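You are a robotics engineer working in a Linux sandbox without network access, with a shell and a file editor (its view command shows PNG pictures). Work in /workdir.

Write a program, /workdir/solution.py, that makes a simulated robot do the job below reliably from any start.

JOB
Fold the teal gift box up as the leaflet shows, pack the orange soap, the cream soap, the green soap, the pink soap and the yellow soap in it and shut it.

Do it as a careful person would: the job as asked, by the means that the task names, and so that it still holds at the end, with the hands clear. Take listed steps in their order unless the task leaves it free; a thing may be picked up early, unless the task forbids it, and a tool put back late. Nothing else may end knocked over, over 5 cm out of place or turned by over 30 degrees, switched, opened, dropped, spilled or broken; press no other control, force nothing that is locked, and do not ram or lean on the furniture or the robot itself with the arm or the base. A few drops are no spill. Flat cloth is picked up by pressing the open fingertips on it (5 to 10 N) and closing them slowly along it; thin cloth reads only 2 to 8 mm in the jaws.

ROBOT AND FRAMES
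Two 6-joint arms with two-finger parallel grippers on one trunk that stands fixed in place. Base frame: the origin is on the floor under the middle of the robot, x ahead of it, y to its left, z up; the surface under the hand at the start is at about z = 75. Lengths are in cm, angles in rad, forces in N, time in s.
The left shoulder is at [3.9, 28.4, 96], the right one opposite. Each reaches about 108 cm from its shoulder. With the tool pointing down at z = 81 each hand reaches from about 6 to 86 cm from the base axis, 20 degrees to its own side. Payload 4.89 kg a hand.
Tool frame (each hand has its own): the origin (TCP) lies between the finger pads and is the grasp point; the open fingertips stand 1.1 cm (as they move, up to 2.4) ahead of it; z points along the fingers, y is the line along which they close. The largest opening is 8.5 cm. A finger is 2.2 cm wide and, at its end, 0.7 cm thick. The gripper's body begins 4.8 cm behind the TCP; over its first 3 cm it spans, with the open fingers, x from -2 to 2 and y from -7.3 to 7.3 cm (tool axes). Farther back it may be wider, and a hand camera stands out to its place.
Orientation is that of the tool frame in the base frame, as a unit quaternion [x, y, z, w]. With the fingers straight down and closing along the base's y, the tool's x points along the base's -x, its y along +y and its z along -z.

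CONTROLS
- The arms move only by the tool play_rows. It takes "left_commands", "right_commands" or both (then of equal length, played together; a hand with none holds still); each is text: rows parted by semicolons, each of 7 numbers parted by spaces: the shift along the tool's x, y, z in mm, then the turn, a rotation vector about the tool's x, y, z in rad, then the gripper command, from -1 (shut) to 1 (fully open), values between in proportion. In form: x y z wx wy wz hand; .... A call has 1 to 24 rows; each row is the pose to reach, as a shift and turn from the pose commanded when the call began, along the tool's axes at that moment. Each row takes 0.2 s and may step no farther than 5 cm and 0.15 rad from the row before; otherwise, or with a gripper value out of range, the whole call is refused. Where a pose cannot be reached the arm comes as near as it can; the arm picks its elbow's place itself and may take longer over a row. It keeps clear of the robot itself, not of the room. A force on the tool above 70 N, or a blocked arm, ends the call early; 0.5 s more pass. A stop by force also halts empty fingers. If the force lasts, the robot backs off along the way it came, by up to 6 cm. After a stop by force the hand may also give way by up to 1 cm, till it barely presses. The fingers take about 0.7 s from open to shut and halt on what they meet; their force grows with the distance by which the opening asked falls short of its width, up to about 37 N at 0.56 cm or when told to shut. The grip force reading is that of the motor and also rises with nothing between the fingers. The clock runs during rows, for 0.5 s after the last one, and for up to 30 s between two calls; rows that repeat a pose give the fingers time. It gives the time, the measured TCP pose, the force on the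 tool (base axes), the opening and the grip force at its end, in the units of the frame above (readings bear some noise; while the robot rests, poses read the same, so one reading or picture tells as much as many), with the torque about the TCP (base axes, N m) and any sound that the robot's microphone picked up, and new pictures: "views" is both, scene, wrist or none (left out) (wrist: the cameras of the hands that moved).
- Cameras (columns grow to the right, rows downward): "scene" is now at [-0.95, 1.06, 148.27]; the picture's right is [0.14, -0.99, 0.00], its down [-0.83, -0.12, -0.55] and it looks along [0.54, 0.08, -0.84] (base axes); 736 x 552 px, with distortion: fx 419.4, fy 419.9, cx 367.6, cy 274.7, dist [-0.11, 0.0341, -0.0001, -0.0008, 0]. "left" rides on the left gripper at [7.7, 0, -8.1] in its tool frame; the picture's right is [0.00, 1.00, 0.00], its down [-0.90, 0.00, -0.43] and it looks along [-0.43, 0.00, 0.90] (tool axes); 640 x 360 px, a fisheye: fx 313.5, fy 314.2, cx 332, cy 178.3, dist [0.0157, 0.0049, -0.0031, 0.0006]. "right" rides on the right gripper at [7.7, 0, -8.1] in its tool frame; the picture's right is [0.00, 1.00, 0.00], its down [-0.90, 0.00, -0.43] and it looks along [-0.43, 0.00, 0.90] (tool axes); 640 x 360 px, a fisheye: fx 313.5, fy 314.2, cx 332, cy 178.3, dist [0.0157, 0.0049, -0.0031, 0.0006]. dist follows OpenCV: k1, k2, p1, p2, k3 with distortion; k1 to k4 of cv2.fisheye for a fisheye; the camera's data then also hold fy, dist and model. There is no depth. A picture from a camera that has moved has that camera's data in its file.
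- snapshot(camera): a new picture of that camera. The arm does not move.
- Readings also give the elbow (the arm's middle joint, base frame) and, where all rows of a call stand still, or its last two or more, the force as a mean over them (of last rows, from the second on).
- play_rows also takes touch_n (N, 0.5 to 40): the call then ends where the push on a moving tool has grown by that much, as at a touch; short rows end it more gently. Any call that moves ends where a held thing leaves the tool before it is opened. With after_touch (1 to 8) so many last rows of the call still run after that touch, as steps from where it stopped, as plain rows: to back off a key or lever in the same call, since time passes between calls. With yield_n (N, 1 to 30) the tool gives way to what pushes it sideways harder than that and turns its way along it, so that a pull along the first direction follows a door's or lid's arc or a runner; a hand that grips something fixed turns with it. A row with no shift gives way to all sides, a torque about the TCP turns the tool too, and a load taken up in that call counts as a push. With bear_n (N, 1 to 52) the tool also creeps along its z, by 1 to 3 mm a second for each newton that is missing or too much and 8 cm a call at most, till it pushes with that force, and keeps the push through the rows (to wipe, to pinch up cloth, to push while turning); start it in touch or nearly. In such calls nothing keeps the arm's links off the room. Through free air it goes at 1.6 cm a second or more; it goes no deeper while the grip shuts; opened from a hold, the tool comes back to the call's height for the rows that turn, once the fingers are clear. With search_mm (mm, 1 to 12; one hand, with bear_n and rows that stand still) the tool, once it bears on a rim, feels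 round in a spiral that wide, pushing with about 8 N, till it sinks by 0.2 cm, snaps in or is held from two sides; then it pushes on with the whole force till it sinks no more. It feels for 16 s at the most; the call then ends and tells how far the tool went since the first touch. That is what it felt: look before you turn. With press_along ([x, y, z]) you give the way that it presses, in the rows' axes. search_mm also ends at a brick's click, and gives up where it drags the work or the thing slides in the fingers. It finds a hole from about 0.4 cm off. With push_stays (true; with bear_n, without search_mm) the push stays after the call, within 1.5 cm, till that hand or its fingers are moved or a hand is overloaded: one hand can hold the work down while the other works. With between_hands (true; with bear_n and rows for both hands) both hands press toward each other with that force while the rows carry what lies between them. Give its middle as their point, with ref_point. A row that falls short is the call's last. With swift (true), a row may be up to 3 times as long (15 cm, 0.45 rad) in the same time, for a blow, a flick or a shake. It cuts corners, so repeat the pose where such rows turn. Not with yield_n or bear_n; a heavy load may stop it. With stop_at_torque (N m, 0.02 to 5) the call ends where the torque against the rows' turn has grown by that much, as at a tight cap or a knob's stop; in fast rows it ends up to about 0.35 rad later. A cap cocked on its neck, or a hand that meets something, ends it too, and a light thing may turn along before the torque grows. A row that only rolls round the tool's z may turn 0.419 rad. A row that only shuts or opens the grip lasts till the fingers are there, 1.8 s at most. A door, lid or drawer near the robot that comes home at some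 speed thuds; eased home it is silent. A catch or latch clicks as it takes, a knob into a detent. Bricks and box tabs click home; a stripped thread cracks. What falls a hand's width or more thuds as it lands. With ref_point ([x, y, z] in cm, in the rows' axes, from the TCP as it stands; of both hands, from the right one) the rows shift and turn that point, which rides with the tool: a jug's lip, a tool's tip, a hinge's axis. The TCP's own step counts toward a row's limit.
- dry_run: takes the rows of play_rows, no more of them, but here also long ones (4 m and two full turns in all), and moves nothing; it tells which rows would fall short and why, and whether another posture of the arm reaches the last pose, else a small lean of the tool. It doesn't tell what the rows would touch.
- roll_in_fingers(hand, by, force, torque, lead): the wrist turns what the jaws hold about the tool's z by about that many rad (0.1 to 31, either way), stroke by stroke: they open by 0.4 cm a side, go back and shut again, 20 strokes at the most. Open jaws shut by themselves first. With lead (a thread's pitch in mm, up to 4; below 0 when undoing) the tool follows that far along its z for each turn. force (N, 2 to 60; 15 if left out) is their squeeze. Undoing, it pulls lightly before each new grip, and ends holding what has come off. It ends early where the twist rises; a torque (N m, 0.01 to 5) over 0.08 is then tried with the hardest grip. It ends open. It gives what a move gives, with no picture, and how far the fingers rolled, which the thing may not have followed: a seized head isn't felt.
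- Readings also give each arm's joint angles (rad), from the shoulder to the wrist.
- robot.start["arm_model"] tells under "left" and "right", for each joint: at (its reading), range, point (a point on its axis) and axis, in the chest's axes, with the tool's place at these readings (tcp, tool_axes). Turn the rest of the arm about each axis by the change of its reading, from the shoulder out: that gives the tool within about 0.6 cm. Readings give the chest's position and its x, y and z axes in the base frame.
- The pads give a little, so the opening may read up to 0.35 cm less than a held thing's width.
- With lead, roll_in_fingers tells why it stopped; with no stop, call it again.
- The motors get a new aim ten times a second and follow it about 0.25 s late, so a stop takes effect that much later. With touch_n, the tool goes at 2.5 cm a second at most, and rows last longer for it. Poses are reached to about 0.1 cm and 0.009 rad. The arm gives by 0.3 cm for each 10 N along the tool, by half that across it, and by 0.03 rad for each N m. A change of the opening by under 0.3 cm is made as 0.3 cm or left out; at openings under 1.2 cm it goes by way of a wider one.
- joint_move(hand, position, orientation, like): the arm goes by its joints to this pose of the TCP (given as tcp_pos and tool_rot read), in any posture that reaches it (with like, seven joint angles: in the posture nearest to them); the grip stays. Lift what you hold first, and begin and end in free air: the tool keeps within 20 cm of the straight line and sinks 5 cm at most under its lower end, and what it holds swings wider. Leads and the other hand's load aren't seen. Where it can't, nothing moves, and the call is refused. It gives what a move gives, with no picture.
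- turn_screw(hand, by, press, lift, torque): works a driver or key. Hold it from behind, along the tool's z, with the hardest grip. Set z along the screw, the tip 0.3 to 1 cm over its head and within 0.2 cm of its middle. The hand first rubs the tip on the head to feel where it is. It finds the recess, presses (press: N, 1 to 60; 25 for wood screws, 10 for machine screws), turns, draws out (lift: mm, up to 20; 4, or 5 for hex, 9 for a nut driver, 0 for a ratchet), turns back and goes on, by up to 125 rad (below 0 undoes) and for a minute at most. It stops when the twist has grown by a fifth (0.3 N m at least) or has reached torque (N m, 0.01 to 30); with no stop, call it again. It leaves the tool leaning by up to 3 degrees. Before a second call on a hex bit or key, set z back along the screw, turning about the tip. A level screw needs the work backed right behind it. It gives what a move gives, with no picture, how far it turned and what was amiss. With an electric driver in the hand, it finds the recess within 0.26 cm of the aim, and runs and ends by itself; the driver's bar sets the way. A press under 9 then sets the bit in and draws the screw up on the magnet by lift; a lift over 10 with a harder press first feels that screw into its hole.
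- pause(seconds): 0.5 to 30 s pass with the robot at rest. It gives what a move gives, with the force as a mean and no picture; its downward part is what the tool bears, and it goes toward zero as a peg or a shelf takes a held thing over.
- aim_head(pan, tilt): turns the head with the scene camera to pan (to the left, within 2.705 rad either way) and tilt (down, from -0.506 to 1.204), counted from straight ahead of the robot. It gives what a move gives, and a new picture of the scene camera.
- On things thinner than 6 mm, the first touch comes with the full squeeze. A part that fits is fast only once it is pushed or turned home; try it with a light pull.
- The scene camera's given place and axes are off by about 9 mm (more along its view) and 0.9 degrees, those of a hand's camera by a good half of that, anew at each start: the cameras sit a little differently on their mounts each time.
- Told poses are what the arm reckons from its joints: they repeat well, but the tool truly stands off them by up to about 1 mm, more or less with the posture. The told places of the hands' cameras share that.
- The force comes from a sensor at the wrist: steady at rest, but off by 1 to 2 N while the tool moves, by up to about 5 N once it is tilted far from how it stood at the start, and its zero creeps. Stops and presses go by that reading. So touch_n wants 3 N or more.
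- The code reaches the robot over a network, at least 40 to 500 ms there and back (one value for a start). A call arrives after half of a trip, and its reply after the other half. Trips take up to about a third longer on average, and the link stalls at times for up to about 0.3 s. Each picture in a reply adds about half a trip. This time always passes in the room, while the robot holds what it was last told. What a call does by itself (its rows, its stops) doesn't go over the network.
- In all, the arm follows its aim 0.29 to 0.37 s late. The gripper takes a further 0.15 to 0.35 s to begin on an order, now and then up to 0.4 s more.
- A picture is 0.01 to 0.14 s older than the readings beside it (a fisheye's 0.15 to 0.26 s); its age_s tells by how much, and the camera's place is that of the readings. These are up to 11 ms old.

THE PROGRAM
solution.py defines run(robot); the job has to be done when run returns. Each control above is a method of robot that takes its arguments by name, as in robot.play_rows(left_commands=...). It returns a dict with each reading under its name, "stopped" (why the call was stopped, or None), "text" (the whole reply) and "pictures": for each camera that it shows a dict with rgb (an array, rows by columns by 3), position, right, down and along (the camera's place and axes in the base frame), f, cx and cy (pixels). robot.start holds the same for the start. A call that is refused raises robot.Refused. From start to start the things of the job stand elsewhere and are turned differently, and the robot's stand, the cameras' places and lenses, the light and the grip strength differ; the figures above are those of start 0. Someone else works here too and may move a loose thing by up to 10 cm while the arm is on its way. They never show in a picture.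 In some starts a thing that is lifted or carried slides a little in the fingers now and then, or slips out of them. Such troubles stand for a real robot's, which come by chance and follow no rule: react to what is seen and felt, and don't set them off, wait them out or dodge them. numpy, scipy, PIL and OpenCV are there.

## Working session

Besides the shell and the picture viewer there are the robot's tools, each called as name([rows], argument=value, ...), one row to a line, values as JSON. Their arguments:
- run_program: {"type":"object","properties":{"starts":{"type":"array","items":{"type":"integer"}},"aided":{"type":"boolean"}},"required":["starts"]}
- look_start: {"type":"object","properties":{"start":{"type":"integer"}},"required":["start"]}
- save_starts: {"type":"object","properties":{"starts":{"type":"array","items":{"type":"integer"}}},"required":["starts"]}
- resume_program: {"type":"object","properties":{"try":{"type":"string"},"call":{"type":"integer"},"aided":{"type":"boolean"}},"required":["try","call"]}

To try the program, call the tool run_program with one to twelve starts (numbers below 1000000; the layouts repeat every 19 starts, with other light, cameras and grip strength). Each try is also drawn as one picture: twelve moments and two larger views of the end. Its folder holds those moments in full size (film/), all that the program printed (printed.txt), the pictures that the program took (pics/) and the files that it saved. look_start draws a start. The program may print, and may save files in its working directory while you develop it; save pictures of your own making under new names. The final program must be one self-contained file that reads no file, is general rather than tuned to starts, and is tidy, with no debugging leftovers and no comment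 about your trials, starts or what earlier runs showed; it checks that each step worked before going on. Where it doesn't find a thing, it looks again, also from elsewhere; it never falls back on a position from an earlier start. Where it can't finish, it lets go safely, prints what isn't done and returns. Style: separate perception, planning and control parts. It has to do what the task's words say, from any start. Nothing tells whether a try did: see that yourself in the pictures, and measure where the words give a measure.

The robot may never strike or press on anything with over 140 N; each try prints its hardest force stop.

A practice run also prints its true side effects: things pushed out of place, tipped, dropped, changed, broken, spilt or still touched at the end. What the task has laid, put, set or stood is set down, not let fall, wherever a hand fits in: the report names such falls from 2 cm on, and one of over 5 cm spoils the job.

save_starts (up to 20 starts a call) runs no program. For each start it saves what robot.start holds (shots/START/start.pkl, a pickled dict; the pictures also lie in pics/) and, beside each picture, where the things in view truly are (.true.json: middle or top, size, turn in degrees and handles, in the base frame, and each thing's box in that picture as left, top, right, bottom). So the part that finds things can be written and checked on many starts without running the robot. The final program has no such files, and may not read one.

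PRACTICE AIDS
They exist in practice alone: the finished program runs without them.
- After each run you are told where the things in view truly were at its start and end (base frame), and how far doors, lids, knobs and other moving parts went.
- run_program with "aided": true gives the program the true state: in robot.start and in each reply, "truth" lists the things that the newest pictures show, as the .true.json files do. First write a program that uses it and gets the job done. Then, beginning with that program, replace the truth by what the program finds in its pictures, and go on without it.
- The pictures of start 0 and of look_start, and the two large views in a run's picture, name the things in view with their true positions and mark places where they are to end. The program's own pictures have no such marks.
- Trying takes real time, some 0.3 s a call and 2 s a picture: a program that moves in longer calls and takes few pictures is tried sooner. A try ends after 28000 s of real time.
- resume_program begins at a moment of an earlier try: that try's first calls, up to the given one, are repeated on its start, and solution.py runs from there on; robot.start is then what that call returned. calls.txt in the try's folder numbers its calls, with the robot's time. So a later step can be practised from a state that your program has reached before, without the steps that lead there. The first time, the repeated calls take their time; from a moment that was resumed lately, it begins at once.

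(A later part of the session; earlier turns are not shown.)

```bash
cd /workdir; cat src/d_planning.py src/e_control.py
```

```text
# ======================================================================================================
# Planning: paths of the hands, all in the box frame
# ======================================================================================================

FINGER_WIDTH, FINGER_THICKNESS = 2.2, 0.7
WALL = 4.85


def fingertip_lead(gap):
    """How far the fingertips stand ahead of the TCP."""
    return math.sqrt(5.75 ** 2 - (3.7 - (8.5 - gap) / 2) ** 2) - 3.34


def tip_pose(tip, x, z=-Z, gap=0.0):
    """The middle between the fingertips is at `tip`; x and z are the tool's axes."""
    z = unit(z)
    x = unit(x - np.dot(x, z) * z)
    return Pose(np.asarray(tip, float) - z * fingertip_lead(gap), np.column_stack([x, np.cross(z, x), z]), gap)


def pad_pose(tip, out, x, lean, gap):
    """The end of the pad on the side `out` is at `tip`, and the hand leans to that side."""
    pose = tip_pose(tip, x, -Z * cos(lean) - out * sin(lean), gap)
    return shifted(pose, -pose.R[:, 1] * np.sign(pose.R[:, 1] @ out) * gap / 2)


def shifted(pose, by):
    return pose._replace(p=pose.p + by)


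def resting(side, v=0.0, height=14.0):
    """Beside the box and above it, with the camera looking along it."""
    return tip_pose((side * 14, v, height), -V, gap=4.5)


def holding(u, v, away, lean, height):
    """Shut fingers over a point of the card, leaning away from the work."""
    away = unit(away)
    return tip_pose((u, v, height + FINGER_WIDTH / 2 * sin(lean)), away, -Z * cos(lean) - away * sin(lean))


class Crease:
    """A crease of a panel that lies flat, worked with the outer pad of a half open hand."""

    def __init__(self, hinge, out, x, length):
        self.hinge, self.out, self.x, self.length = np.array([*hinge, HALF]), out, x, length

    def point(self, angle, radius):
        """On the panel's outer face."""
        along, outer = self.out * cos(angle) + Z * sin(angle), self.out * sin(angle) - Z * cos(angle)
        return self.hinge + along * radius + outer * HALF

    def at_edge(self, angle, away, height):
        return pad_pose(self.point(angle, self.length + away) + Z * (height + 0.07), self.out, self.x, 6, 4.5)

    def at_face(self, angle, radius=None):
        radius = radius or self.length - 0.9
        return pad_pose(self.point(angle, radius), self.out, self.x, np.interp(angle, [90, 150], [25, 0]), 3.2)

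    def wedge(self, height=0.4):
        """The pad slips under the lifted edge."""
        return [pad_pose(self.hinge + self.out * (self.length + away) + Z * (z - HALF), self.out, self.x, 25, 3.2)
                for away, z in ((1.2, 1.2), (0.6, height), (-0.7, height))]

    def arc(self, start, end, radius=None):
        return [self.at_face(a, radius) for a in np.linspace(start, end, max(2, round(abs(end - start) / 10) + 1))]


SIDES = {s: Crease((s * 10.65, 0), s * U, -V, 4.8) for s in HANDS}
WINGS = {s: Crease((s * 10.2, 22.3), s * U, -V, 3.85) for s in HANDS}
FLAPS = {s: Crease((s * 3, 28.3), V, s * U, 3.9) for s in HANDS}
INNER_WALL = Crease((0, -13.25), -V, U, 4.9)
FRONT = Crease((0, -8.15), -V, U, 10.0)
BACKS = {s: Crease((s * 3, 8.15), V, s * U, 24.05) for s in HANDS}


def at_ear(side, end, angle):
    """Shut fingers against the outer face of an ear that is turned in by the angle."""
    along = end * V * cos(angle) - side * U * sin(angle)
    outer = end * V * sin(angle) + side * U * cos(angle)
    tip = np.array([side * 10.65, end * 7.85, np.interp(angle, [0, 110], [0.7, 2.2])]) + 4.0 * along
    tip += outer * (HALF + FINGER_WIDTH / 2 * abs(outer[0]) + 0.75 * abs(outer[1]))
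    return tip_pose(tip, side * U, -Z - side * U * np.interp(angle, [0, 90], [0.14, 0]))


def on_side_wall(side, height, gap):
    return tip_pose((side * 10.65, 0, height), -V, gap=gap)


def knuckle(v, z, lean):
    """The inner corner of the shut fingertips is at v, z in front of the box."""
    return shifted(pad_pose((0, v, z), -V, U, lean, 0.0), 0.72 * (-V * cos(lean) - Z * sin(lean)))


def raising_front():
    return [knuckle(-8.3 - 7.6 * cos(a), HALF + 7.6 * sin(a), 25) for a in np.linspace(20, 88, 10)]


def rolling_front():
    """Push the inner wall over the ears, open the hand astride the wall and draw the inner wall down."""
    def over(angle, radius):
        return -8.0 + radius * sin(angle) - 0.3 * cos(angle), 5.0 + radius * cos(angle) + 0.3 * sin(angle)

    path = [knuckle(*over(a, np.interp(a, [0, 50], [2.9, 4.0])), np.interp(a, [0, 75], [25, 11]))
            for a in np.linspace(10, 75, 8)]
    path += [path[-1]] * 3
    for gap in np.linspace(0.6, 4.8, 8):
        path += [pad_pose((0, *over(75, 3.5)), V, U, -11, gap)] * 2
    path += [path[-1]] * 3
    for a in (90, 105, 120, 135, 150):
        v, z = -7.5 + 3.3 * sin(a) - HALF * cos(a), 4.95 + 3.3 * cos(a) + HALF * sin(a)
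        gap = v + 8.3 + np.interp(a, [90, 135, 180], [0.4, 0, -0.3])
        path += [pad_pose((0, v, z), V, U, -np.interp(a, [90, 150], [11, 0]), gap)] * 6
    return path


def astride_front(v, z, gap):
    return tip_pose((0, v, z), U, gap=gap)


def pinching_front():
    steps = ((-7.0, 1.4, 2.6), (-7.0, 0.6, 2.6), (-7.3, 0.6, 2.0), (-7.5, 0.7, 1.6), (-7.7, 0.9, 1.2),
             (-7.8, 1.1, 0.8), (-7.8, 1.1, 0.0))
    return [astride_front(*step) for step in steps for _ in range(6)]


def behind(side, v, z, lean, deeper=0.0):
    """The side of the shut fingers faces the lid's outside, with their end at v, z."""
    along, across = -Z * cos(lean) - V * sin(lean), V * cos(lean) - Z * sin(lean)
    twist = 25 if side < 0 else 0
    tip = np.array([side * 3, v, z]) + across * (FINGER_WIDTH / 2 * cos(twist) + FINGER_THICKNESS * sin(twist))
    return tip_pose(tip + along * deeper, across * cos(twist) + side * U * sin(twist), along)


def behind_back(side, angle, radius, lean, deeper=0.0):
    return behind(side, *BACKS[side].point(angle, radius)[1:], lean, deeper)


def tilting_lid(side, start, end):
    """Raise the back wall by the lid, and bend the lid forward till it points at the angle `end`."""
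    low = [behind_back(side, a, np.interp(a, [45, 85], [20.2, 16]), 20, np.interp(a, [3, 11, 45, 70], [0.6, 2.5, 2.5, 0]))
           for a in np.linspace(start, 85, 16)]
    return low + [behind(side, 8.15 + 10 * cos(a) + HALF * sin(a), 5 + 10 * sin(a) - HALF * cos(a),
                         np.interp(a, [90, 130], [20, 15])) for a in np.linspace(95, end, 4)]


def on_front_wall(side, v, z):
    """Half open fingers that stand on the front wall: they hold the tray and guide the flap."""
    return tip_pose((side * 3, v, z), -V, -Z * cos(8) + V * sin(8), 5.0)


BESIDE_LID = tip_pose((-16, 11, 24), -V, gap=4.5)


def at_corner(side, tilt, fold, away=0.0, higher=0.0):
    """One finger behind the lid, which points at the angle `tilt`, the other behind the wing, turned by `fold`."""
    gap, reach = 4.5, 2.7
    wall = min(90, 47 + (tilt - 55) * 0.85)
    hinge = np.array([0, 8.15 + WALL * cos(wall), HALF + WALL * sin(wall)])
    along, inner = V * cos(tilt) + Z * sin(tilt), Z * cos(tilt) - V * sin(tilt)
    wing, wing_outer = side * U * cos(fold) + inner * sin(fold), side * U * sin(fold) - inner * cos(fold)
    on_wing = hinge + along * np.interp(tilt, [55, 90], [13.5, 12.5]) + side * U * 10.2 + wing * reach
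    on_lid = on_wing - (inner * reach + along * np.interp(tilt, [90, 155], [0, 2.2])) * sin(fold)
    on_lid = on_lid - side * U * math.sqrt(gap ** 2 - np.sum((on_lid - on_wing) ** 2))
    y = unit(on_wing - on_lid)
    z = -Z - side * U * 0.2 - V * np.interp(tilt, [55, 85, 110], [0.62, 0.3, 0.1])
    z = unit(z - (z @ y) * y)
    x = np.cross(y, z) * np.sign(np.cross(y, z) @ (side * U + V))

    def foremost(finger, direction):
        return max((finger * y * (gap / 2 + t) + x * k * FINGER_WIDTH / 2) @ direction
                   for t in (0, FINGER_THICKNESS) for k in (-1, 1))

    tip = (on_lid + on_wing) / 2 + x * FINGER_WIDTH / 2
    tip = tip + inner * (inner @ (on_lid - tip) - HALF - away - foremost(-1, inner))
    if fold > 30:
        tip = tip + side * U * (wing_outer @ (on_wing - tip) + HALF + foremost(1, -wing_outer)) / max(sin(fold), 0.7)
    return tip_pose(tip + Z * higher, -x, z, gap)


# ======================================================================================================
# Planning: taking and placing the soaps
# ======================================================================================================

# Where the soaps go in the box; the fingers always close along U there.
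SPOTS = [Place(u, v, yaw, CARD) for u, v, yaw in (
    (-6.1, 3.4, -90), (0, 3.4, -90), (-3.9, -3.0, 0), (6.1, 3.4, -90), (3.9, -3.0, 0))]
TRAY_WALLS = [((s * 10.65, 0), (1.5, 16.3)) for s in HANDS] + [((0, -7.8), (21.3, 2.0))]


class Grip:
    """A way to take a soap from above; `heading` is the direction of the tool's x in the soap's frame."""

    def __init__(self, soap, heading):
        self.soap, self.heading = soap, heading
        self.width = soap.size[1 if heading % 180 == 0 else 0]
        self.depth = max(0.5, soap.size[2] - 2.4)

    def pose(self, higher=0.0, wider=0.0):
        pose = tip_pose((0, 0, self.depth + higher), turn(Z, self.heading) @ U, gap=self.width + max(wider, 0))
        return self.soap.place.pose(pose)._replace(gap=self.width + wider)

    def room(self, blocks):
        """How far the half open fingertips stay from the blocks, each a place and a size."""
        tips = [(x, s * (self.width / 2 + y), 0) for x in (-1.1, 0, 1.1) for y in (0.8, 1.8) for s in (-1, 1)]
        tips = self.soap.place.points(np.array(tips) @ turn(Z, self.heading).T)
        return min((np.max(abs(place.local(tips)[:, :2]) - np.array(size[:2]) / 2, axis=1).min() for place, size in blocks),
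                   default=np.inf)


def choose_grip(soap, spots, blocks, arm, table):
    """The grip with room for the fingers, the hand and the arm, and the first free spot that suits it."""
    def merit(option):
        grip, rank = option
        pose = grip.pose(wider=1.6)
        above = min(table.clearance(centre) - radius for centre, radius in arm.balls(*pose)[2:] if radius > 2)
        return (min(grip.room(blocks), 0.6) + min(arm.leeway(pose.p, pose.R), 1) + 0.3 * min(above, 1)
                - 0.05 * rank - 0.001 * abs(arm.roll(pose.p, pose.R)))

    grip, rank = max(((Grip(soap, side - spot.yaw), rank) for rank, spot in enumerate(spots) for side in (-90, 90)),
                     key=merit)
    return grip, spots[rank]


# ======================================================================================================
# Planning: where the box has to lie for each stage, and how it gets there
# ======================================================================================================

# The poses that the hands take, the points that need the table under them, and poses that are taken together.
Stage = namedtuple('Stage', 'poses footing pairs', defaults=((),))

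FOOTING = [(u, v, 0) for u in (-7, 7) for v in (-6, 6)]


def slide_stage(s):
    return Stage([(s, on_side_wall(s, 3.0, 2.0)), (s, on_side_wall(s, 11.0, 2.0))], FOOTING)


def side_stage(s):
    poses = [(s, pose) for pose in (resting(s), SIDES[s].at_edge(0, 0.9, 0), *SIDES[s].wedge())]
    return Stage(poses + [(-s, holding(-3 * s, 0, -s * U, 20, 0))], [(s * 17, 0, 0), *FOOTING])


def ear_stage(s):
    poses = [(s, at_ear(s, end, angle)) for end in (-1, 1) for angle in (-40, 20, 60)]
    return Stage(poses + [(s, resting(s)), (-s, holding(-3 * s, 0, -s * U, 20, 0))], FOOTING)


def wing_stage(s):
    poses = [(s, pose) for pose in (resting(s, 22), WINGS[s].at_edge(0, 0.9, 0), *WINGS[s].wedge())]
    return Stage(poses + [(-s, holding(-3 * s, 22, -s * U, 20, 0))], [(s * 16, 22, 0), *FOOTING])


def back_stage(s):
    poses = [(s, pose) for pose in (FLAPS[s].at_edge(0, 0.9, 0), FLAPS[s].wedge()[0], BACKS[s].at_face(40, 22),
                                    behind(s, 31, 12, 20), *tilting_lid(s, 8, 112)[::6], holding(s * 3, 22, s * U, 20, 0))]
    poses += [(-s, pose) for pose in (holding(-3 * s, 0, (-s, -0.3, 0), 22, 0), holding(-4 * s, 20, -s * U - V, 25, 0),
                                      on_front_wall(-s, -7.9, 5), resting(-s, -2))]
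    together = {s: tilting_lid(s, 8, 112)[0], -s: on_front_wall(-s, -7.9, 5)}
    return Stage(poses, [(3 * s, 34, 0), *FOOTING], [together])


FRONT_STAGE = Stage([(1, INNER_WALL.at_edge(0, 0.9, 0)), (1, FRONT.wedge()[0]), (1, knuckle(-20, 4, 25)),
                     (-1, holding(-3, 3, V - U, 20, 0))], [(-1, -20, 0), (1, -20, 0)],
                    [{1: knuckle(-20, 4, 25), -1: holding(-3, 3, V - U, 20, 0)}])
SHUT_STAGE = Stage([(1, at_corner(1, 55, 0, 5, 1)), (-1, at_corner(-1, 90, 0, 3, 5)), (-1, at_corner(-1, 90, 0)),
                    (-1, BESIDE_LID),
                    *[(s, at_corner(s, 155, 95)) for s in HANDS], (-1, on_front_wall(-1, -12, 6)), (-1, resting(-1, -4)),
                    (1, tip_pose((16, 18, 0), -V, gap=4.5)), (1, tip_pose((11, -3, 0), -V, gap=4.5))],
                   [(u, -12, 0) for u in (-11, 11)])


class Arm:
    """The reach of one arm and the room that it takes up."""

    def __init__(self, model, chest):
        point, axis = np.array(model['point']), np.array(model['axis'])
        normal, tool_z = axis[1], np.array(model['tool_axes'])[2]

        def in_plane(v):
            return np.linalg.norm(v - normal * (v @ normal))

        wrist = point[6] + tool_z * ((point[5] - point[6]) @ tool_z)
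        self.base = point[0] + chest
        self.upper, self.fore = in_plane(point[3] - point[1]), in_plane(point[4] - point[3])
        self.link, self.hand = in_plane(wrist - point[4]), np.linalg.norm(model['tcp'] - wrist)
        self.offset = (wrist - point[0]) @ normal * np.sign(np.cross(wrist - point[0], normal)[2])

    def joints(self, p, R):
        """The wrist's middle, the joint before it and the normal of the arm's plane."""
        wrist = p - self.hand * R[..., 2]
        dx, dy = np.moveaxis((wrist - self.base)[..., :2], -1, 0)
        azimuth = np.arctan2(dy, dx) - np.arcsin(np.clip(self.offset / np.hypot(dx, dy), -1, 1))
        normal = np.stack([-np.sin(azimuth), np.cos(azimuth), np.zeros_like(azimuth)], axis=-1)
        return wrist, wrist - self.link * unit(np.cross(R[..., 2], normal)), normal

    def roll(self, p, R):
        wrist, joint, _ = self.joints(p, R)
        return np.degrees(np.arctan2(*[np.sum((joint - wrist) * R[..., k], axis=-1) for k in (1, 0)]))

    def leeway(self, p, R):
        """How far a pose is within the arm's limits, roughly in cm."""
        wrist, joint, _ = self.joints(p, R)
        stretch = np.sqrt(np.maximum(np.sum((joint - self.base) ** 2, axis=-1) - self.offset ** 2, 0))
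        over_trunk = np.maximum(wrist[..., 2] - self.base[2] - 7, 0) / 2
        return np.min([self.upper + self.fore - 1 - stretch, (172 - abs(self.roll(p, R))) / 3,
                       np.linalg.norm((wrist - self.base)[..., :2], axis=-1) - 27 + over_trunk,
                       wrist[..., 0] - self.base[0] - 9.5 + over_trunk], axis=0)

    def within(self, pose):
        """The pose, moved toward the middle of the arm's reach if it lies outside."""
        radial = (pose.p - self.base) * (1, 1, 0)
        inward = unit(radial) * np.sign(52 - np.linalg.norm(radial))
        options = (shifted(pose, inward * k) for k in np.arange(0, 15, 0.5))
        return next((option for option in options if self.leeway(option.p, option.R) > -0.5), pose)

    def balls(self, p, R, gap):
        """Centres and radii of balls that cover the hand and the wrist."""
        wrist, joint, normal = self.joints(p, R)
        parts = [((0, s * y, z), radius) for s in (-1, 1)
                 for y, z, radius in ((gap / 2, 1.3, 1.2), (gap / 2 + 0.8, -2.0, 1.5), (gap / 4 + 3.2, -6.0, 2.2))]
        parts += [((0, 0, -10), 4.5), ((7.7, 0, -9), 3.0), ((0, 0, -17), 5.0)]
        return [(p + R @ centre, radius) for centre, radius in parts] + [
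            (wrist, 6.0), (joint, 6.0), (joint - self.offset * normal, 6.0)]

    def limbs(self, p, R):
        """Points along the upper arm and the forearm."""
        _, joint, normal = self.joints(p, R)
        aside = self.offset * normal
        span = joint - aside - self.base
        length = np.minimum(np.linalg.norm(span, axis=-1, keepdims=True), self.upper + self.fore)
        along = (self.upper ** 2 - self.fore ** 2 + length ** 2) / (2 * length)
        elbow = unit(span) * along + np.cross(unit(span), normal) * np.sqrt(np.maximum(self.upper ** 2 - along ** 2, 0))
        return [self.base + point for k in np.linspace(0, 1, 9) for point in (aside + elbow * k, elbow + (span - elbow) * k)]

    def whole(self, pose):
        """Balls that cover the whole arm."""
        return self.balls(*pose) + [(centre, 7.0) for centre in (self.base, *self.limbs(pose.p, pose.R))]


class Layout:
    """Chooses places on the table for the box, folded by the given angles, and ways to slide it there."""
    XS, YS, YAWS = np.arange(24, 66, 1.5), np.arange(-15, 52, 1.5), np.arange(-180, 180, 5.0)
    AMPLE, ENOUGH = 3.0, 1.5

    def __init__(self, table, arms, angles):
        self.table, self.arms, self.angles = table, arms, angles
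        self.nodes = np.stack(np.meshgrid(self.XS, self.YS, self.YAWS, indexing='ij'), axis=-1).reshape(-1, 3)

    def frames(self, nodes):
        R = Rotation.from_rotvec(np.radians(nodes[:, 2:]) * Z).as_matrix()
        return np.column_stack([nodes[:, :2], np.full(len(nodes), self.table.z)]), R

    def spread(self, nodes, points):
        origin, R = self.frames(nodes)
        return origin[:, None] + np.asarray(points, float) @ R.transpose(0, 2, 1)

    def card_margin(self, nodes):
        return self.table.clearance(self.spread(nodes, COARSE_RIM.folded(self.angles)[0][COARSE_RIM.cut])).min(axis=1)

    def margin(self, nodes, stage):
        """The least room, in cm, that each of these places leaves for the stage."""
        origin, R = self.frames(nodes)
        margins = [self.card_margin(nodes) + 0.5, self.table.support(self.spread(nodes, stage.footing)).min(axis=1)]
        for side, pose in stage.poses:
            p, tool = origin + R @ pose.p, R @ pose.R
            margins.append(self.arms[side].leeway(p, tool))
            margins += [self.table.clearance(c) - radius for c, radius in self.arms[side].balls(p, tool, pose.gap)]
        for pair in stage.pairs:
            poses = {s: (origin + R @ pose.p, R @ pose.R) for s, pose in pair.items()}
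            margins += [np.linalg.norm(a - b, axis=1) - 10.5 for s in HANDS
                        for a in self.arms[s].limbs(*poses[s]) for b in self.arms[-s].joints(*poses[-s])[:2]]
        return np.min(margins, axis=0)

    def square(self):
        """The places at which the box faces the robot, more or less."""
        return self.nodes[abs(wrap(self.nodes[:, 2] + 90)) <= 20]

    def margin_at(self, place, stage):
        return self.margin(np.array([[place.x, place.y, place.yaw]]), stage)[0]

    def best_place(self, stages, now):
        """The place for the first of the stages, with an eye on the later ones; `now` if that will do."""
        nodes = self.square()
        margin = self.margin(nodes, stages[0])
        if self.margin_at(now, stages[0]) >= min(self.ENOUGH, margin.max() - 0.7) and abs(wrap(now.yaw + 90)) < 23:
            return now
        fair = margin >= min(self.ENOUGH + 0.7, margin.max())
        nodes, margin = nodes[fair], margin[fair]
        merit = np.minimum(margin, self.AMPLE) - 0.03 * abs(nodes[:, 2] + 90)
        merit -= 0.02 * np.hypot(nodes[:, 0] - now.x, nodes[:, 1] - now.y)
        still = np.ones(len(nodes), bool)
        for stage in stages[1:]:
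            still &= self.margin(nodes, stage) > self.ENOUGH + 0.3
            merit += 0.7 * still
        return Place(*nodes[np.argmax(merit)], now.z)

    def first_fold(self, now):
        """The side to fold first, and the nearest place for that which needs no turn of the flat blank."""
        shifts = np.array([(x, y, 0) for x in range(-14, 15) for y in range(-14, 15)], float)
        nodes, way = shifts + (now.x, now.y, now.yaw), np.linalg.norm(shifts, axis=1)
        passable = self.card_margin(nodes - shifts / 2) >= min(0.5, self.card_margin(nodes[way == 0])[0])
        merits = {s: np.minimum(self.margin(nodes, side_stage(s)), 1.0 + (way > 0)) - 0.06 * way - 1.4 * (way > 0)
                  - 100 * ~passable for s in HANDS}
        side = max(HANDS, key=lambda s: merits[s].max() + 0.01 * s)
        return side, Place(*nodes[np.argmax(merits[side])], now.z)

    def carrier(self, sides, start, goal):
        """Of the side walls that stand, the one at which a hand has most room to slide the box."""
        return max(sides, key=lambda s: min(self.margin_at(start, slide_stage(s)), self.margin_at(goal, slide_stage(s)),
                                            self.AMPLE) + 0.1 * s)

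    def way(self, start, goal, side):
        """Places through which the box, gripped by a side wall, can slide from start to goal."""
        shape = (len(self.XS), len(self.YS), len(self.YAWS))
        room = self.margin(self.nodes, slide_stage(side))
        toll = 1 + 4 * np.maximum(self.AMPLE - room, 0) ** 2 + 300 * np.maximum(0.5 - room, 0)
        index = np.arange(len(self.nodes)).reshape(shape)
        rows, columns, costs = [], [], []
        for step in np.array(list(np.ndindex(3, 3, 3)))[14:] - 1:
            other = np.roll(index, -step, axis=(0, 1, 2)).ravel()
            near = np.hypot(*(self.nodes[other, :2] - self.nodes[:, :2]).T) < 3
            rows.append(index.ravel()[near])
            columns.append(other[near])
            costs.append(np.linalg.norm(step) * (toll + toll[other])[near])
        graph = sparse.csr_matrix((np.concatenate(costs), (np.concatenate(rows), np.concatenate(columns))),
                                  shape=(index.size, index.size))
        first, last = (np.argmin(np.hypot(*(self.nodes[:, :2] - (p.x, p.y)).T) + abs(wrap(self.nodes[:, 2] - p.yaw)))
                       for p in (start, goal))
        _, previous = dijkstra(graph, directed=False, indices=last, return_predecessors=True)
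        chain = [first]
        while chain[-1] != last:
            chain.append(previous[chain[-1]])
        path = np.vstack([(start.x, start.y, start.yaw), self.nodes[chain[1:-1]], (goal.x, goal.y, goal.yaw)])
        path[:, 2] = np.degrees(np.unwrap(np.radians(path[:, 2])))
        path[1:-1] = (path[:-2] + path[1:-1] + path[2:]) / 3
        return [Place(*node, start.z) for node in path]


# ======================================================================================================
# Control
# ======================================================================================================

class Stopped(Failure):
    """A move was ended by a touch, by a force, or by the loss of what the hand held."""


class OutOfReach(Failure):
    """A move ended short of its goal."""


class Hands:
    """Moves the two hands along poses in the base frame.  A side is -1 (left) or 1 (right)."""
    ROWS = 24

    def __init__(self, robot):
        self.robot, self.reply, self.heard = robot, robot.start, ''
        chest = np.array(robot.start['chest position'])
        self.arms = {s: Arm(robot.start['arm_model'][name], chest) for s, name in HANDS.items()}
        self.aim = {s: self.measured(s) for s in HANDS}
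        self.zero = {s: np.zeros(3) for s in HANDS}

    def reading(self, side, name):
        return np.array(self.reply[f'{HANDS[side]}_{name}'], float)

    def measured(self, side):
        return Pose(self.reading(side, 'tcp_pos'), Rotation.from_quat(self.reading(side, 'tool_rot')).as_matrix(),
                    min(8.5, float(self.reading(side, 'opening'))))

    def force(self, side):
        return self.reading(side, 'ft_force') - self.zero[side]

    def astray(self, side):
        """How far the hand is from where it was sent, in cm; a turn counts as 10 cm for each rad."""
        now, aim = self.measured(side), self.aim[side]
        return max(np.linalg.norm(now.p - aim.p), 10 * Rotation.from_matrix(now.R.T @ aim.R).magnitude())

    def tare(self, side):
        """In free air: take the force as zero, and the hand to be where it reads."""
        self.zero[side] = self.reading(side, 'ft_force')
        if self.astray(side) > 0.15:
            self.resync(side)

    def resync(self, side):
        self.aim[side] = self.measured(side)._replace(gap=self.aim[side].gap)

    def take(self, reply):
        self.reply = reply
        self.heard += str(reply.get('heard') or '')

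    def wait(self, seconds):
        self.take(self.robot.pause(seconds=seconds))

    def rows(self, side, poses):
        p, R, _ = self.aim[side]
        return ';'.join('%.2f %.2f %.2f %.5f %.5f %.5f %.4f' % (
            *((pose.p - p) @ R * 10), *Rotation.from_matrix(R.T @ pose.R).as_rotvec(),
            np.clip(pose.gap / 4.25 - 1, -1, 1)) for pose in poses)

    def play(self, paths, touch=None):
        """Play paths of equal length, one row a pose."""
        options = {'touch_n': touch} if touch else {}
        for first in range(0, len(next(iter(paths.values()))), self.ROWS):
            parts = {s: path[first:first + self.ROWS] for s, path in paths.items()}
            commands = {HANDS[s] + '_commands': self.rows(s, part) for s, part in parts.items()}
            try:
                self.take(self.robot.play_rows(**commands, **options))
            except self.robot.Refused as refusal:
                raise Failure(f'a move was refused: {refusal}') from refusal
            self.aim.update({s: part[-1] for s, part in parts.items()})
            short = any('out of reach' in key for key in self.reply) and max(map(self.astray, paths)) > 0.4
            if self.reply['stopped'] or short:
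                for side in paths:
                    self.resync(side)
                raise Stopped(self.reply['stopped']) if self.reply['stopped'] else OutOfReach('a pose is out of reach')

    def follow(self, waypoints, step=4.0, touch=None):
        """Go straight from waypoint to waypoint, with both hands in step if both have waypoints."""
        paths = {s: [self.aim[s]] for s in waypoints}
        for goals in zip(*waypoints.values()):
            legs = [(path[-1], goal) for path, goal in zip(paths.values(), goals)]
            turns = [Rotation.from_matrix(a.R.T @ b.R).as_rotvec() for a, b in legs]
            count = math.ceil(max(1, *[np.linalg.norm(b.p - a.p) / step for a, b in legs],
                                  *[np.linalg.norm(w) / 0.14 for w in turns]))
            for path, (a, b), w in zip(paths.values(), legs, turns):
                path += [Pose(a.p + (b.p - a.p) * k, a.R @ Rotation.from_rotvec(w * k).as_matrix(), b.gap)
                         for k in np.arange(1, count + 1) / count]
        self.play({s: path[1:] for s, path in paths.items()}, touch)

    def go(self, side, poses, step=4.0, touch=None):
        self.follow({side: poses}, step, touch)

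    def touches(self, side, poses, force, step=0.5):
        """Go on till something is touched; False if nothing was."""
        try:
            self.go(side, poses, step, force)
        except Stopped:
            return True
        return False

    def travel(self, side, goal, height):
        """Rise to the height, cross over while turning the way that the wrist allows, and come down.

        The hand ends as near to the goal as the arm reaches.
        """
        start, arm = self.aim[side], self.arms[side]
        goal = arm.within(goal)
        over = [shifted(pose, Z * max(0.0, height - pose.p[2])) for pose in (start, goal)]
        roll = arm.roll(goal.p, goal.R) - arm.roll(start.p, start.R)
        if abs(roll) > 120:
            over.insert(1, Pose((over[0].p + over[1].p) / 2, start.R @ turn(Z, -roll / 2), goal.gap))
        for _ in range(2):
            with suppress(OutOfReach):
                return self.go(side, [arm.within(pose) for pose in over] + [goal])
            over = over[-1:]

    def rise(self, side, height):
        self.travel(side, shifted(self.aim[side], Z * max(0.0, height - self.aim[side].p[2])), 0)

    def balls(self):
        return [ball for s, arm in self.arms.items() for ball in arm.whole(self.measured(s))]
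```

```bash
cd /workdir; sed -n 1,340p src/f_job.py
```

```text
# ======================================================================================================
# The job
# ======================================================================================================

BOTH = tuple(HANDS.values())


class Bench:
    """Skills for working on the box with two hands; poses are in the box frame."""
    STIFFNESS = 22.0

    def __init__(self, robot):
        self.hands, self.eyes = Hands(robot), Eyes(robot)
        self.table, self.soaps = None, {}
        self.held = {}
        self.scans = ()

    def go(self, side, poses, step=4.0, touch=None):
        self.hands.go(side, [self.eyes.place.pose(pose) for pose in poses], step, touch)

    def travel(self, side, pose, height=14.0):
        self.held.pop(side, None)
        self.hands.travel(side, self.eyes.place.pose(pose), self.eyes.place.z + height)

    def pose(self, side):
        p, R, gap = self.hands.aim[side]
        return Pose(self.eyes.place.local(p), self.eyes.place.R.T @ R, gap)

    def force(self, side):
        return self.hands.force(side) @ self.eyes.place.R

    def angle(self, name):
        return self.eyes.angles[name]

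    def assume(self, **angles):
        self.eyes.angles = {**self.eyes.angles, **{name.replace('_', ' '): a for name, a in angles.items()}}

    def unsettle(self, *scans):
        """Name the creases that are about to be worked, each with the range of angles that it may end in."""
        self.scans = scans

    def look(self, *sides, reach=1.0):
        """Update the box's place and the angles of the unsettled creases by the cameras of these hands."""
        self.eyes.look([HANDS[side] for side in sides], *self.scans, reach=reach)
        self.scans = ()

    # ---- getting to know the place ----

    def park(self, side):
        pose = tip_pose((48, -side * 48, TABLE_HEIGHT + 36), -U, gap=4.5)
        self.hands.travel(side, pose, pose.p[2])

    def feel_table(self):
        """The table's height, from a touch on the middle of the blank."""
        self.travel(-1, tip_pose((0, 4, 3), self.eyes.place.R.T @ -U), 30)
        if not self.hands.touches(-1, [self.eyes.place.pose(tip_pose((0, 4, -3), self.eyes.place.R.T @ -U))], 5):
            raise Failure('no table felt under the box')
        place = self.eyes.place
        self.eyes.place = Place(place.x, place.y, place.yaw, self.hands.aim[-1].p[2] - fingertip_lead(0) - CARD)

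    def blank_views(self, side):
        middle, views = self.eyes.place.points((0, 4, 0)), []
        stations = ((-V * side, 7, 29), (-U, 8, 29), (-U, 8, 15), (V * side, 0, 15))
        for x, back, height in stations[::side]:
            pose = tip_pose(middle + x * back + Z * height, x, gap=8.0)
            self.hands.travel(side, pose, self.eyes.place.z + (30 if side > 0 and not views else 0))
            views.append(self.eyes.view(HANDS[side]))
        self.park(side)
        return views

    def survey(self):
        for side in HANDS:
            self.hands.rise(side, TABLE_HEIGHT + 38)
        for side in HANDS:
            self.park(side)
        self.eyes.find_blank()
        self.feel_table()
        views = self.blank_views(-1) + self.blank_views(1) + [self.eyes.view('scene')]
        if not self.eyes.calibrate(views):
            raise Failure('the cameras do not agree on the box')
        self.soaps = find_soaps(views[-1], self.eyes.place.z + BOARD_HEIGHT)
        if not self.soaps:
            raise Failure('no soap in sight')
        self.table = Table(views[-1], self.eyes.place, self.soaps.values(), self.hands.balls())

    # ---- moving the box ----

    @property
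    def layout(self):
        return Layout(self.table, self.hands.arms, self.eyes.angles)

    def drag(self, goal):
        """Press on the flat blank and draw it along."""
        away = self.eyes.place.R.T @ -U
        self.travel(-1, holding(0, 5, away, 0, 14), 24)
        self.go(-1, [holding(0, 5, away, 0, 1.2)] * 2)
        self.press(-1, holding(0, 5, away, 0, CARD - 1.1), None)
        shift = goal.origin - self.eyes.place.origin
        self.hands.go(-1, [shifted(self.hands.aim[-1], shift * 1.05 + unit(shift) * 0.5)] * 2, 0.6)
        self.eyes.place = goal
        self.hands.go(-1, [shifted(self.hands.aim[-1], Z * 2.5)], 0.6)
        self.travel(-1, tip_pose((0, 0, 18), away, gap=6.0))
        self.look(-1, reach=3.0)

    def make_room(self, *stages):
        """Slide the box, if need be, to where the hands have room for the first of the stages."""
        for _ in range(3):
            goal = self.layout.best_place(stages, self.eyes.place)
            if self.eyes.place.apart(goal) < 0.3:
                return
            walls = [s for s in HANDS if self.angle(HANDS[s] + ' side') > 60]
            self.slide(self.layout.carrier(walls, self.eyes.place, goal), goal)

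    def slide(self, side, goal):
        """Grip a side wall and move the box by it."""
        self.clear_hand(-side)
        self.travel(side, on_side_wall(side, 11, 4.0))
        self.look(side)
        way = self.layout.way(self.eyes.place, goal, side)
        grip = on_side_wall(side, 2.0, 0.0)
        self.go(side, [grip._replace(gap=4.0)], 1.5)
        self.go(side, [grip])
        if self.hands.measured(side).gap < 0.08:
            raise Failure('missed the side wall')
        self.hands.go(side, [place.pose(grip) for place in way[1:] + way[-1:]], 1.5)
        self.eyes.place = goal
        self.go(side, [grip._replace(gap=2.5)])
        self.travel(side, on_side_wall(side, 13, 2.5))
        self.look(side, reach=2.0)

    def clear_hand(self, side):
        """Let go and wait on the hand's own side, above everything that the box may sweep."""
        aim, place = self.hands.aim[side], self.eyes.place
        if side in self.held or np.linalg.norm((aim.p - place.origin)[:2]) < 24:
            self.held.pop(side, None)
            pose = tip_pose((40, np.clip(place.y - side * 29, -32, 54), place.z + 28), -U, gap=4.5)
            self.hands.travel(side, pose, place.z + 24)

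    # ---- working the card ----

    def hold(self, side, u, v, away, lean=20, push=(0, 0, 0)):
        """Press the card on the table with shut fingers, and take up the arm's sideways give."""
        if self.held.get(side) == (u, v):
            return
        self.travel(side, holding(u, v, away, lean, 12))
        self.go(side, [holding(u, v, away, lean, 1.2)] * 2)
        self.press(side, holding(u, v, away, lean, CARD - 1.3), push)
        self.held[side] = (u, v)

    def press(self, side, pose, push):
        self.hands.tare(side)
        self.go(side, [pose], 0.4)
        for _ in range(2):
            error = self.force(side) - Z * 30
            error[:2] = 0 if push is None else error[:2] - push[:2]
            error[2] *= abs(error[2]) > 7
            if np.linalg.norm(error) < 2.5:
                break
            pose = shifted(pose, np.clip(error / self.STIFFNESS, -0.6, 0.6))
            self.go(side, [pose] * 2)
        if self.force(side)[2] < 15:
            raise Failure('the holding hand does not press')

    def lift_edge(self, side, crease, force=15, end=46):
        """Push the pad against the cut edge of a flat panel and swing it up, so that it stays ajar."""
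        self.travel(side, crease.at_edge(0, 0.9, 9), 9)
        self.go(side, [crease.at_edge(0, 0.9, 1)] + [crease.at_edge(0, 0.9, 0.4)] * 2)
        self.hands.tare(side)
        self.go(side, [crease.at_edge(0, 0.9, -0.15)] * 2, 0.3)
        level = -0.15 + np.clip((self.force(side)[2] - 3) / 25, -0.12, 0.4)
        depth = force / self.STIFFNESS
        self.go(side, [crease.at_edge(0, away, level) for away in (0.9, 0, -depth, -depth)], 0.3)
        for _ in range(3):
            push = self.force(side) @ crease.out
            if abs(push - force - 1) < 3 or depth > 1.8:
                break
            depth += np.clip((force - push) / 20, -0.3, 0.5)
            self.go(side, [crease.at_edge(0, -depth, level)] * 2)
        step = math.degrees(0.3 / crease.length)
        self.go(side, [crease.at_edge(a, -depth, level) for a in (*np.arange(step, end, step), *np.linspace(end, end / 2, 4))]
                + [crease.at_edge(end / 2, 1.2, level)])

    def fold(self, side, scans, crease, rest, over, dwell, least):
        """Fold a panel beyond where it is to stay, as the card springs back, till it stays at `least`."""
        name = scans[0][0]
        for _ in range(3):
            if self.angle(name) >= least:
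                return
            self.unsettle(*scans)
            if self.angle(name) < 14:
                self.lift_edge(side, crease)
            else:
                self.travel(side, shifted(crease.wedge()[0], Z * 7), 9)
            self.go(side, crease.wedge(), 0.7)
            self.go(side, crease.arc(20, over), 1.0)
            self.hands.wait(dwell)
            self.go(side, crease.arc(over, min(70, least - 5)))
            self.travel(side, rest)
            self.look(side)
            if self.angle(name) > 25:
                over = min(165, over + 1.2 * (least + 4 - self.angle(name)))
        if self.angle(name) < least - 8:
            raise Failure(f'the {name} does not stay folded')

    def stand_on_wall(self, side):
        self.go(side, [on_front_wall(side, -7.9, 5.8)] * 2, 1.5)
        self.hands.tare(side)
        self.go(side, [on_front_wall(side, -7.9, 4.85)] * 2, 0.4)
        if self.force(side)[2] < 2:
            self.go(side, [on_front_wall(side, -7.9, 4.6)] * 2)
        if self.force(side)[2] < 2:
            raise Failure('the front wall is not felt')

    # ---- after a mishap ----

    def withdraw(self):
        """Let go of the card and lift the hands off it, the holding hand last."""
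        for side in sorted(HANDS, key=lambda s: s in self.held):
            with suppress(Failure):
                aim = self.hands.aim[side]
                aim = aim._replace(gap=aim.gap if side in self.held else max(aim.gap, 2.0))
                self.hands.go(side, [aim] * 3 + [shifted(aim, -4 * aim.R[:, 2])], 1.0)
            with suppress(Failure):
                self.hands.rise(side, TABLE_HEIGHT + 28)
        self.held = {}

    def persist(self, step, *args):
        """Do a step; where it fails, step back, look at the box afresh and try again."""
        for tries_left in (3, 2, 1, 0):
            try:
                if tries_left < 3 and self.table:
                    for side in HANDS:
                        self.travel(side, resting(side, -2, 24), 28)
                    self.look(-1, 1, reach=3.0)
                return step(*args)
            except Failure as failure:
                self.withdraw()
                if not tries_left:
                    raise
                print('Trying again:', failure)


class Folder(Bench):
    """The leaflet's steps."""

    def hold_floor(self, side):
        """One hand holds the floor down; the other waits beside the box and looks."""
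        self.travel(-side, resting(-side))
        self.hold(side, side * 3, 0, side * U, push=side * 5 * U)
        self.look(-side)

    def fold_sides(self):
        while flat := [s for s in HANDS if self.angle(HANDS[s] + ' side') < 70]:
            side = flat[0]
            if len(flat) == 1:
                self.make_room(side_stage(side), ear_stage(side), ear_stage(-side), FRONT_STAGE)
            else:
                side = self.shift_blank()
            self.fold_side(side)

    def shift_blank(self):
        """Bring the flat blank to where one of its sides can be folded; gives that side."""
        for _ in range(4):
            side, goal = self.layout.first_fold(self.eyes.place)
            if self.eyes.place.apart(goal) < 0.3:
                break
            self.drag(goal)
        return side

    def fold_side(self, side):
        name = HANDS[side]
        self.hold_floor(-side)
        self.fold(side, [(name + ' side', 0, 115), (name + ' front ear', name + ' back ear', -44, -1)],
                  SIDES[side], resting(side), 154, 14, 80)

    def fold_ears(self):
        for side in sorted(HANDS, key=lambda s: s in self.held):
            ears = [(end, HANDS[side] + name, *rest) for end, name, *rest in (
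                (-1, ' front ear', 155, 3, 71), (1, ' back ear', 157, 14, 86))]
            if any(self.angle(name) < least for _, name, _, _, least in ears):
                self.make_room(ear_stage(side), ear_stage(-side), FRONT_STAGE)
                self.hold_floor(-side)
                for ear in ears:
                    self.fold_ear(side, *ear)

    def fold_ear(self, side, end, name, over, dwell, least):
        for _ in range(3):
            if self.angle(name) >= least:
                return
            start = self.angle(name) - 32
            self.unsettle((name, -44, 125))
            self.travel(side, shifted(at_ear(side, end, start), Z * 7), 10)
            self.go(side, [at_ear(side, end, start)], 2.0)
            self.go(side, [at_ear(side, end, a) for a in np.arange(over, start, -11)[::-1]])
            self.hands.wait(dwell)
            self.go(side, [at_ear(side, end, a) for a in np.linspace(over, over - 80, 6)])
            self.travel(side, tip_pose((side * 9, end * 7, 12), side * U, gap=4.5), 10)
            self.look(side)
            over, dwell = min(165, over + 3), min(20, dwell * 3)
        if self.angle(name) < least - 8:
            raise Failure(f'the {name} does not stay folded')

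    def roll_front(self):
        self.make_room(FRONT_STAGE)
        rest = tip_pose((5, -11, 14), U, gap=4.5)
        self.travel(1, rest)
        self.hold(-1, -3, 3, V - U, push=5 * V)
        self.look(1)
        self.unsettle(('front wall', 0, 100), ('wall top', 'inner wall', 0, 95))
        if self.angle('front wall') < 20:
            self.lift_edge(1, INNER_WALL, 14, 60)
            self.go(1, FRONT.wedge(0.5), 0.7)
            self.go(1, FRONT.arc(10, 85, 8.3), 1.2)
            self.go(1, FRONT.arc(85, 20, 8.3) + [FRONT.at_face(20, 13)] * 2)
        else:
            self.travel(1, knuckle(-20, 12, 25))
        self.go(1, [knuckle(-20, 4, 25)] * 4 + [knuckle(-17, 2, 25)], 1.0)
        self.go(1, raising_front(), 1.2)
        self.go(1, rolling_front())
        self.hands.heard = ''
        self.go(1, pinching_front())
        self.hands.wait(3)
        self.go(1, [astride_front(-7.8, 1.2, 3)] * 6 + [astride_front(-7.8, 9, 3)])
        self.go(1, [astride_front(-7.4, 8, 0)] * 5 + [astride_front(-7.4, 5.8, 0)])
        self.go(1, [astride_front(-7.4, 4.4, 0)] * 4, 0.15)
        self.travel(1, rest)
        self.assume(wall_top=90.0, inner_wall=90.0)
        self.unsettle(('front wall', 30, 100))
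        self.look(1)
        if self.angle('front wall') < 83 or 'click' not in self.hands.heard:
            self.unsettle(('front wall', 0, 100), ('wall top', 'inner wall', 0, 95))
            raise Failure('the front wall is not locked')

    def lid_worker(self):
        """The hand that has the better reach behind the lid."""
        layout = self.layout
        return max(HANDS, key=lambda s: min(layout.margin(layout.square(), back_stage(s)).max(), 2.5) + 0.1 * s)
```

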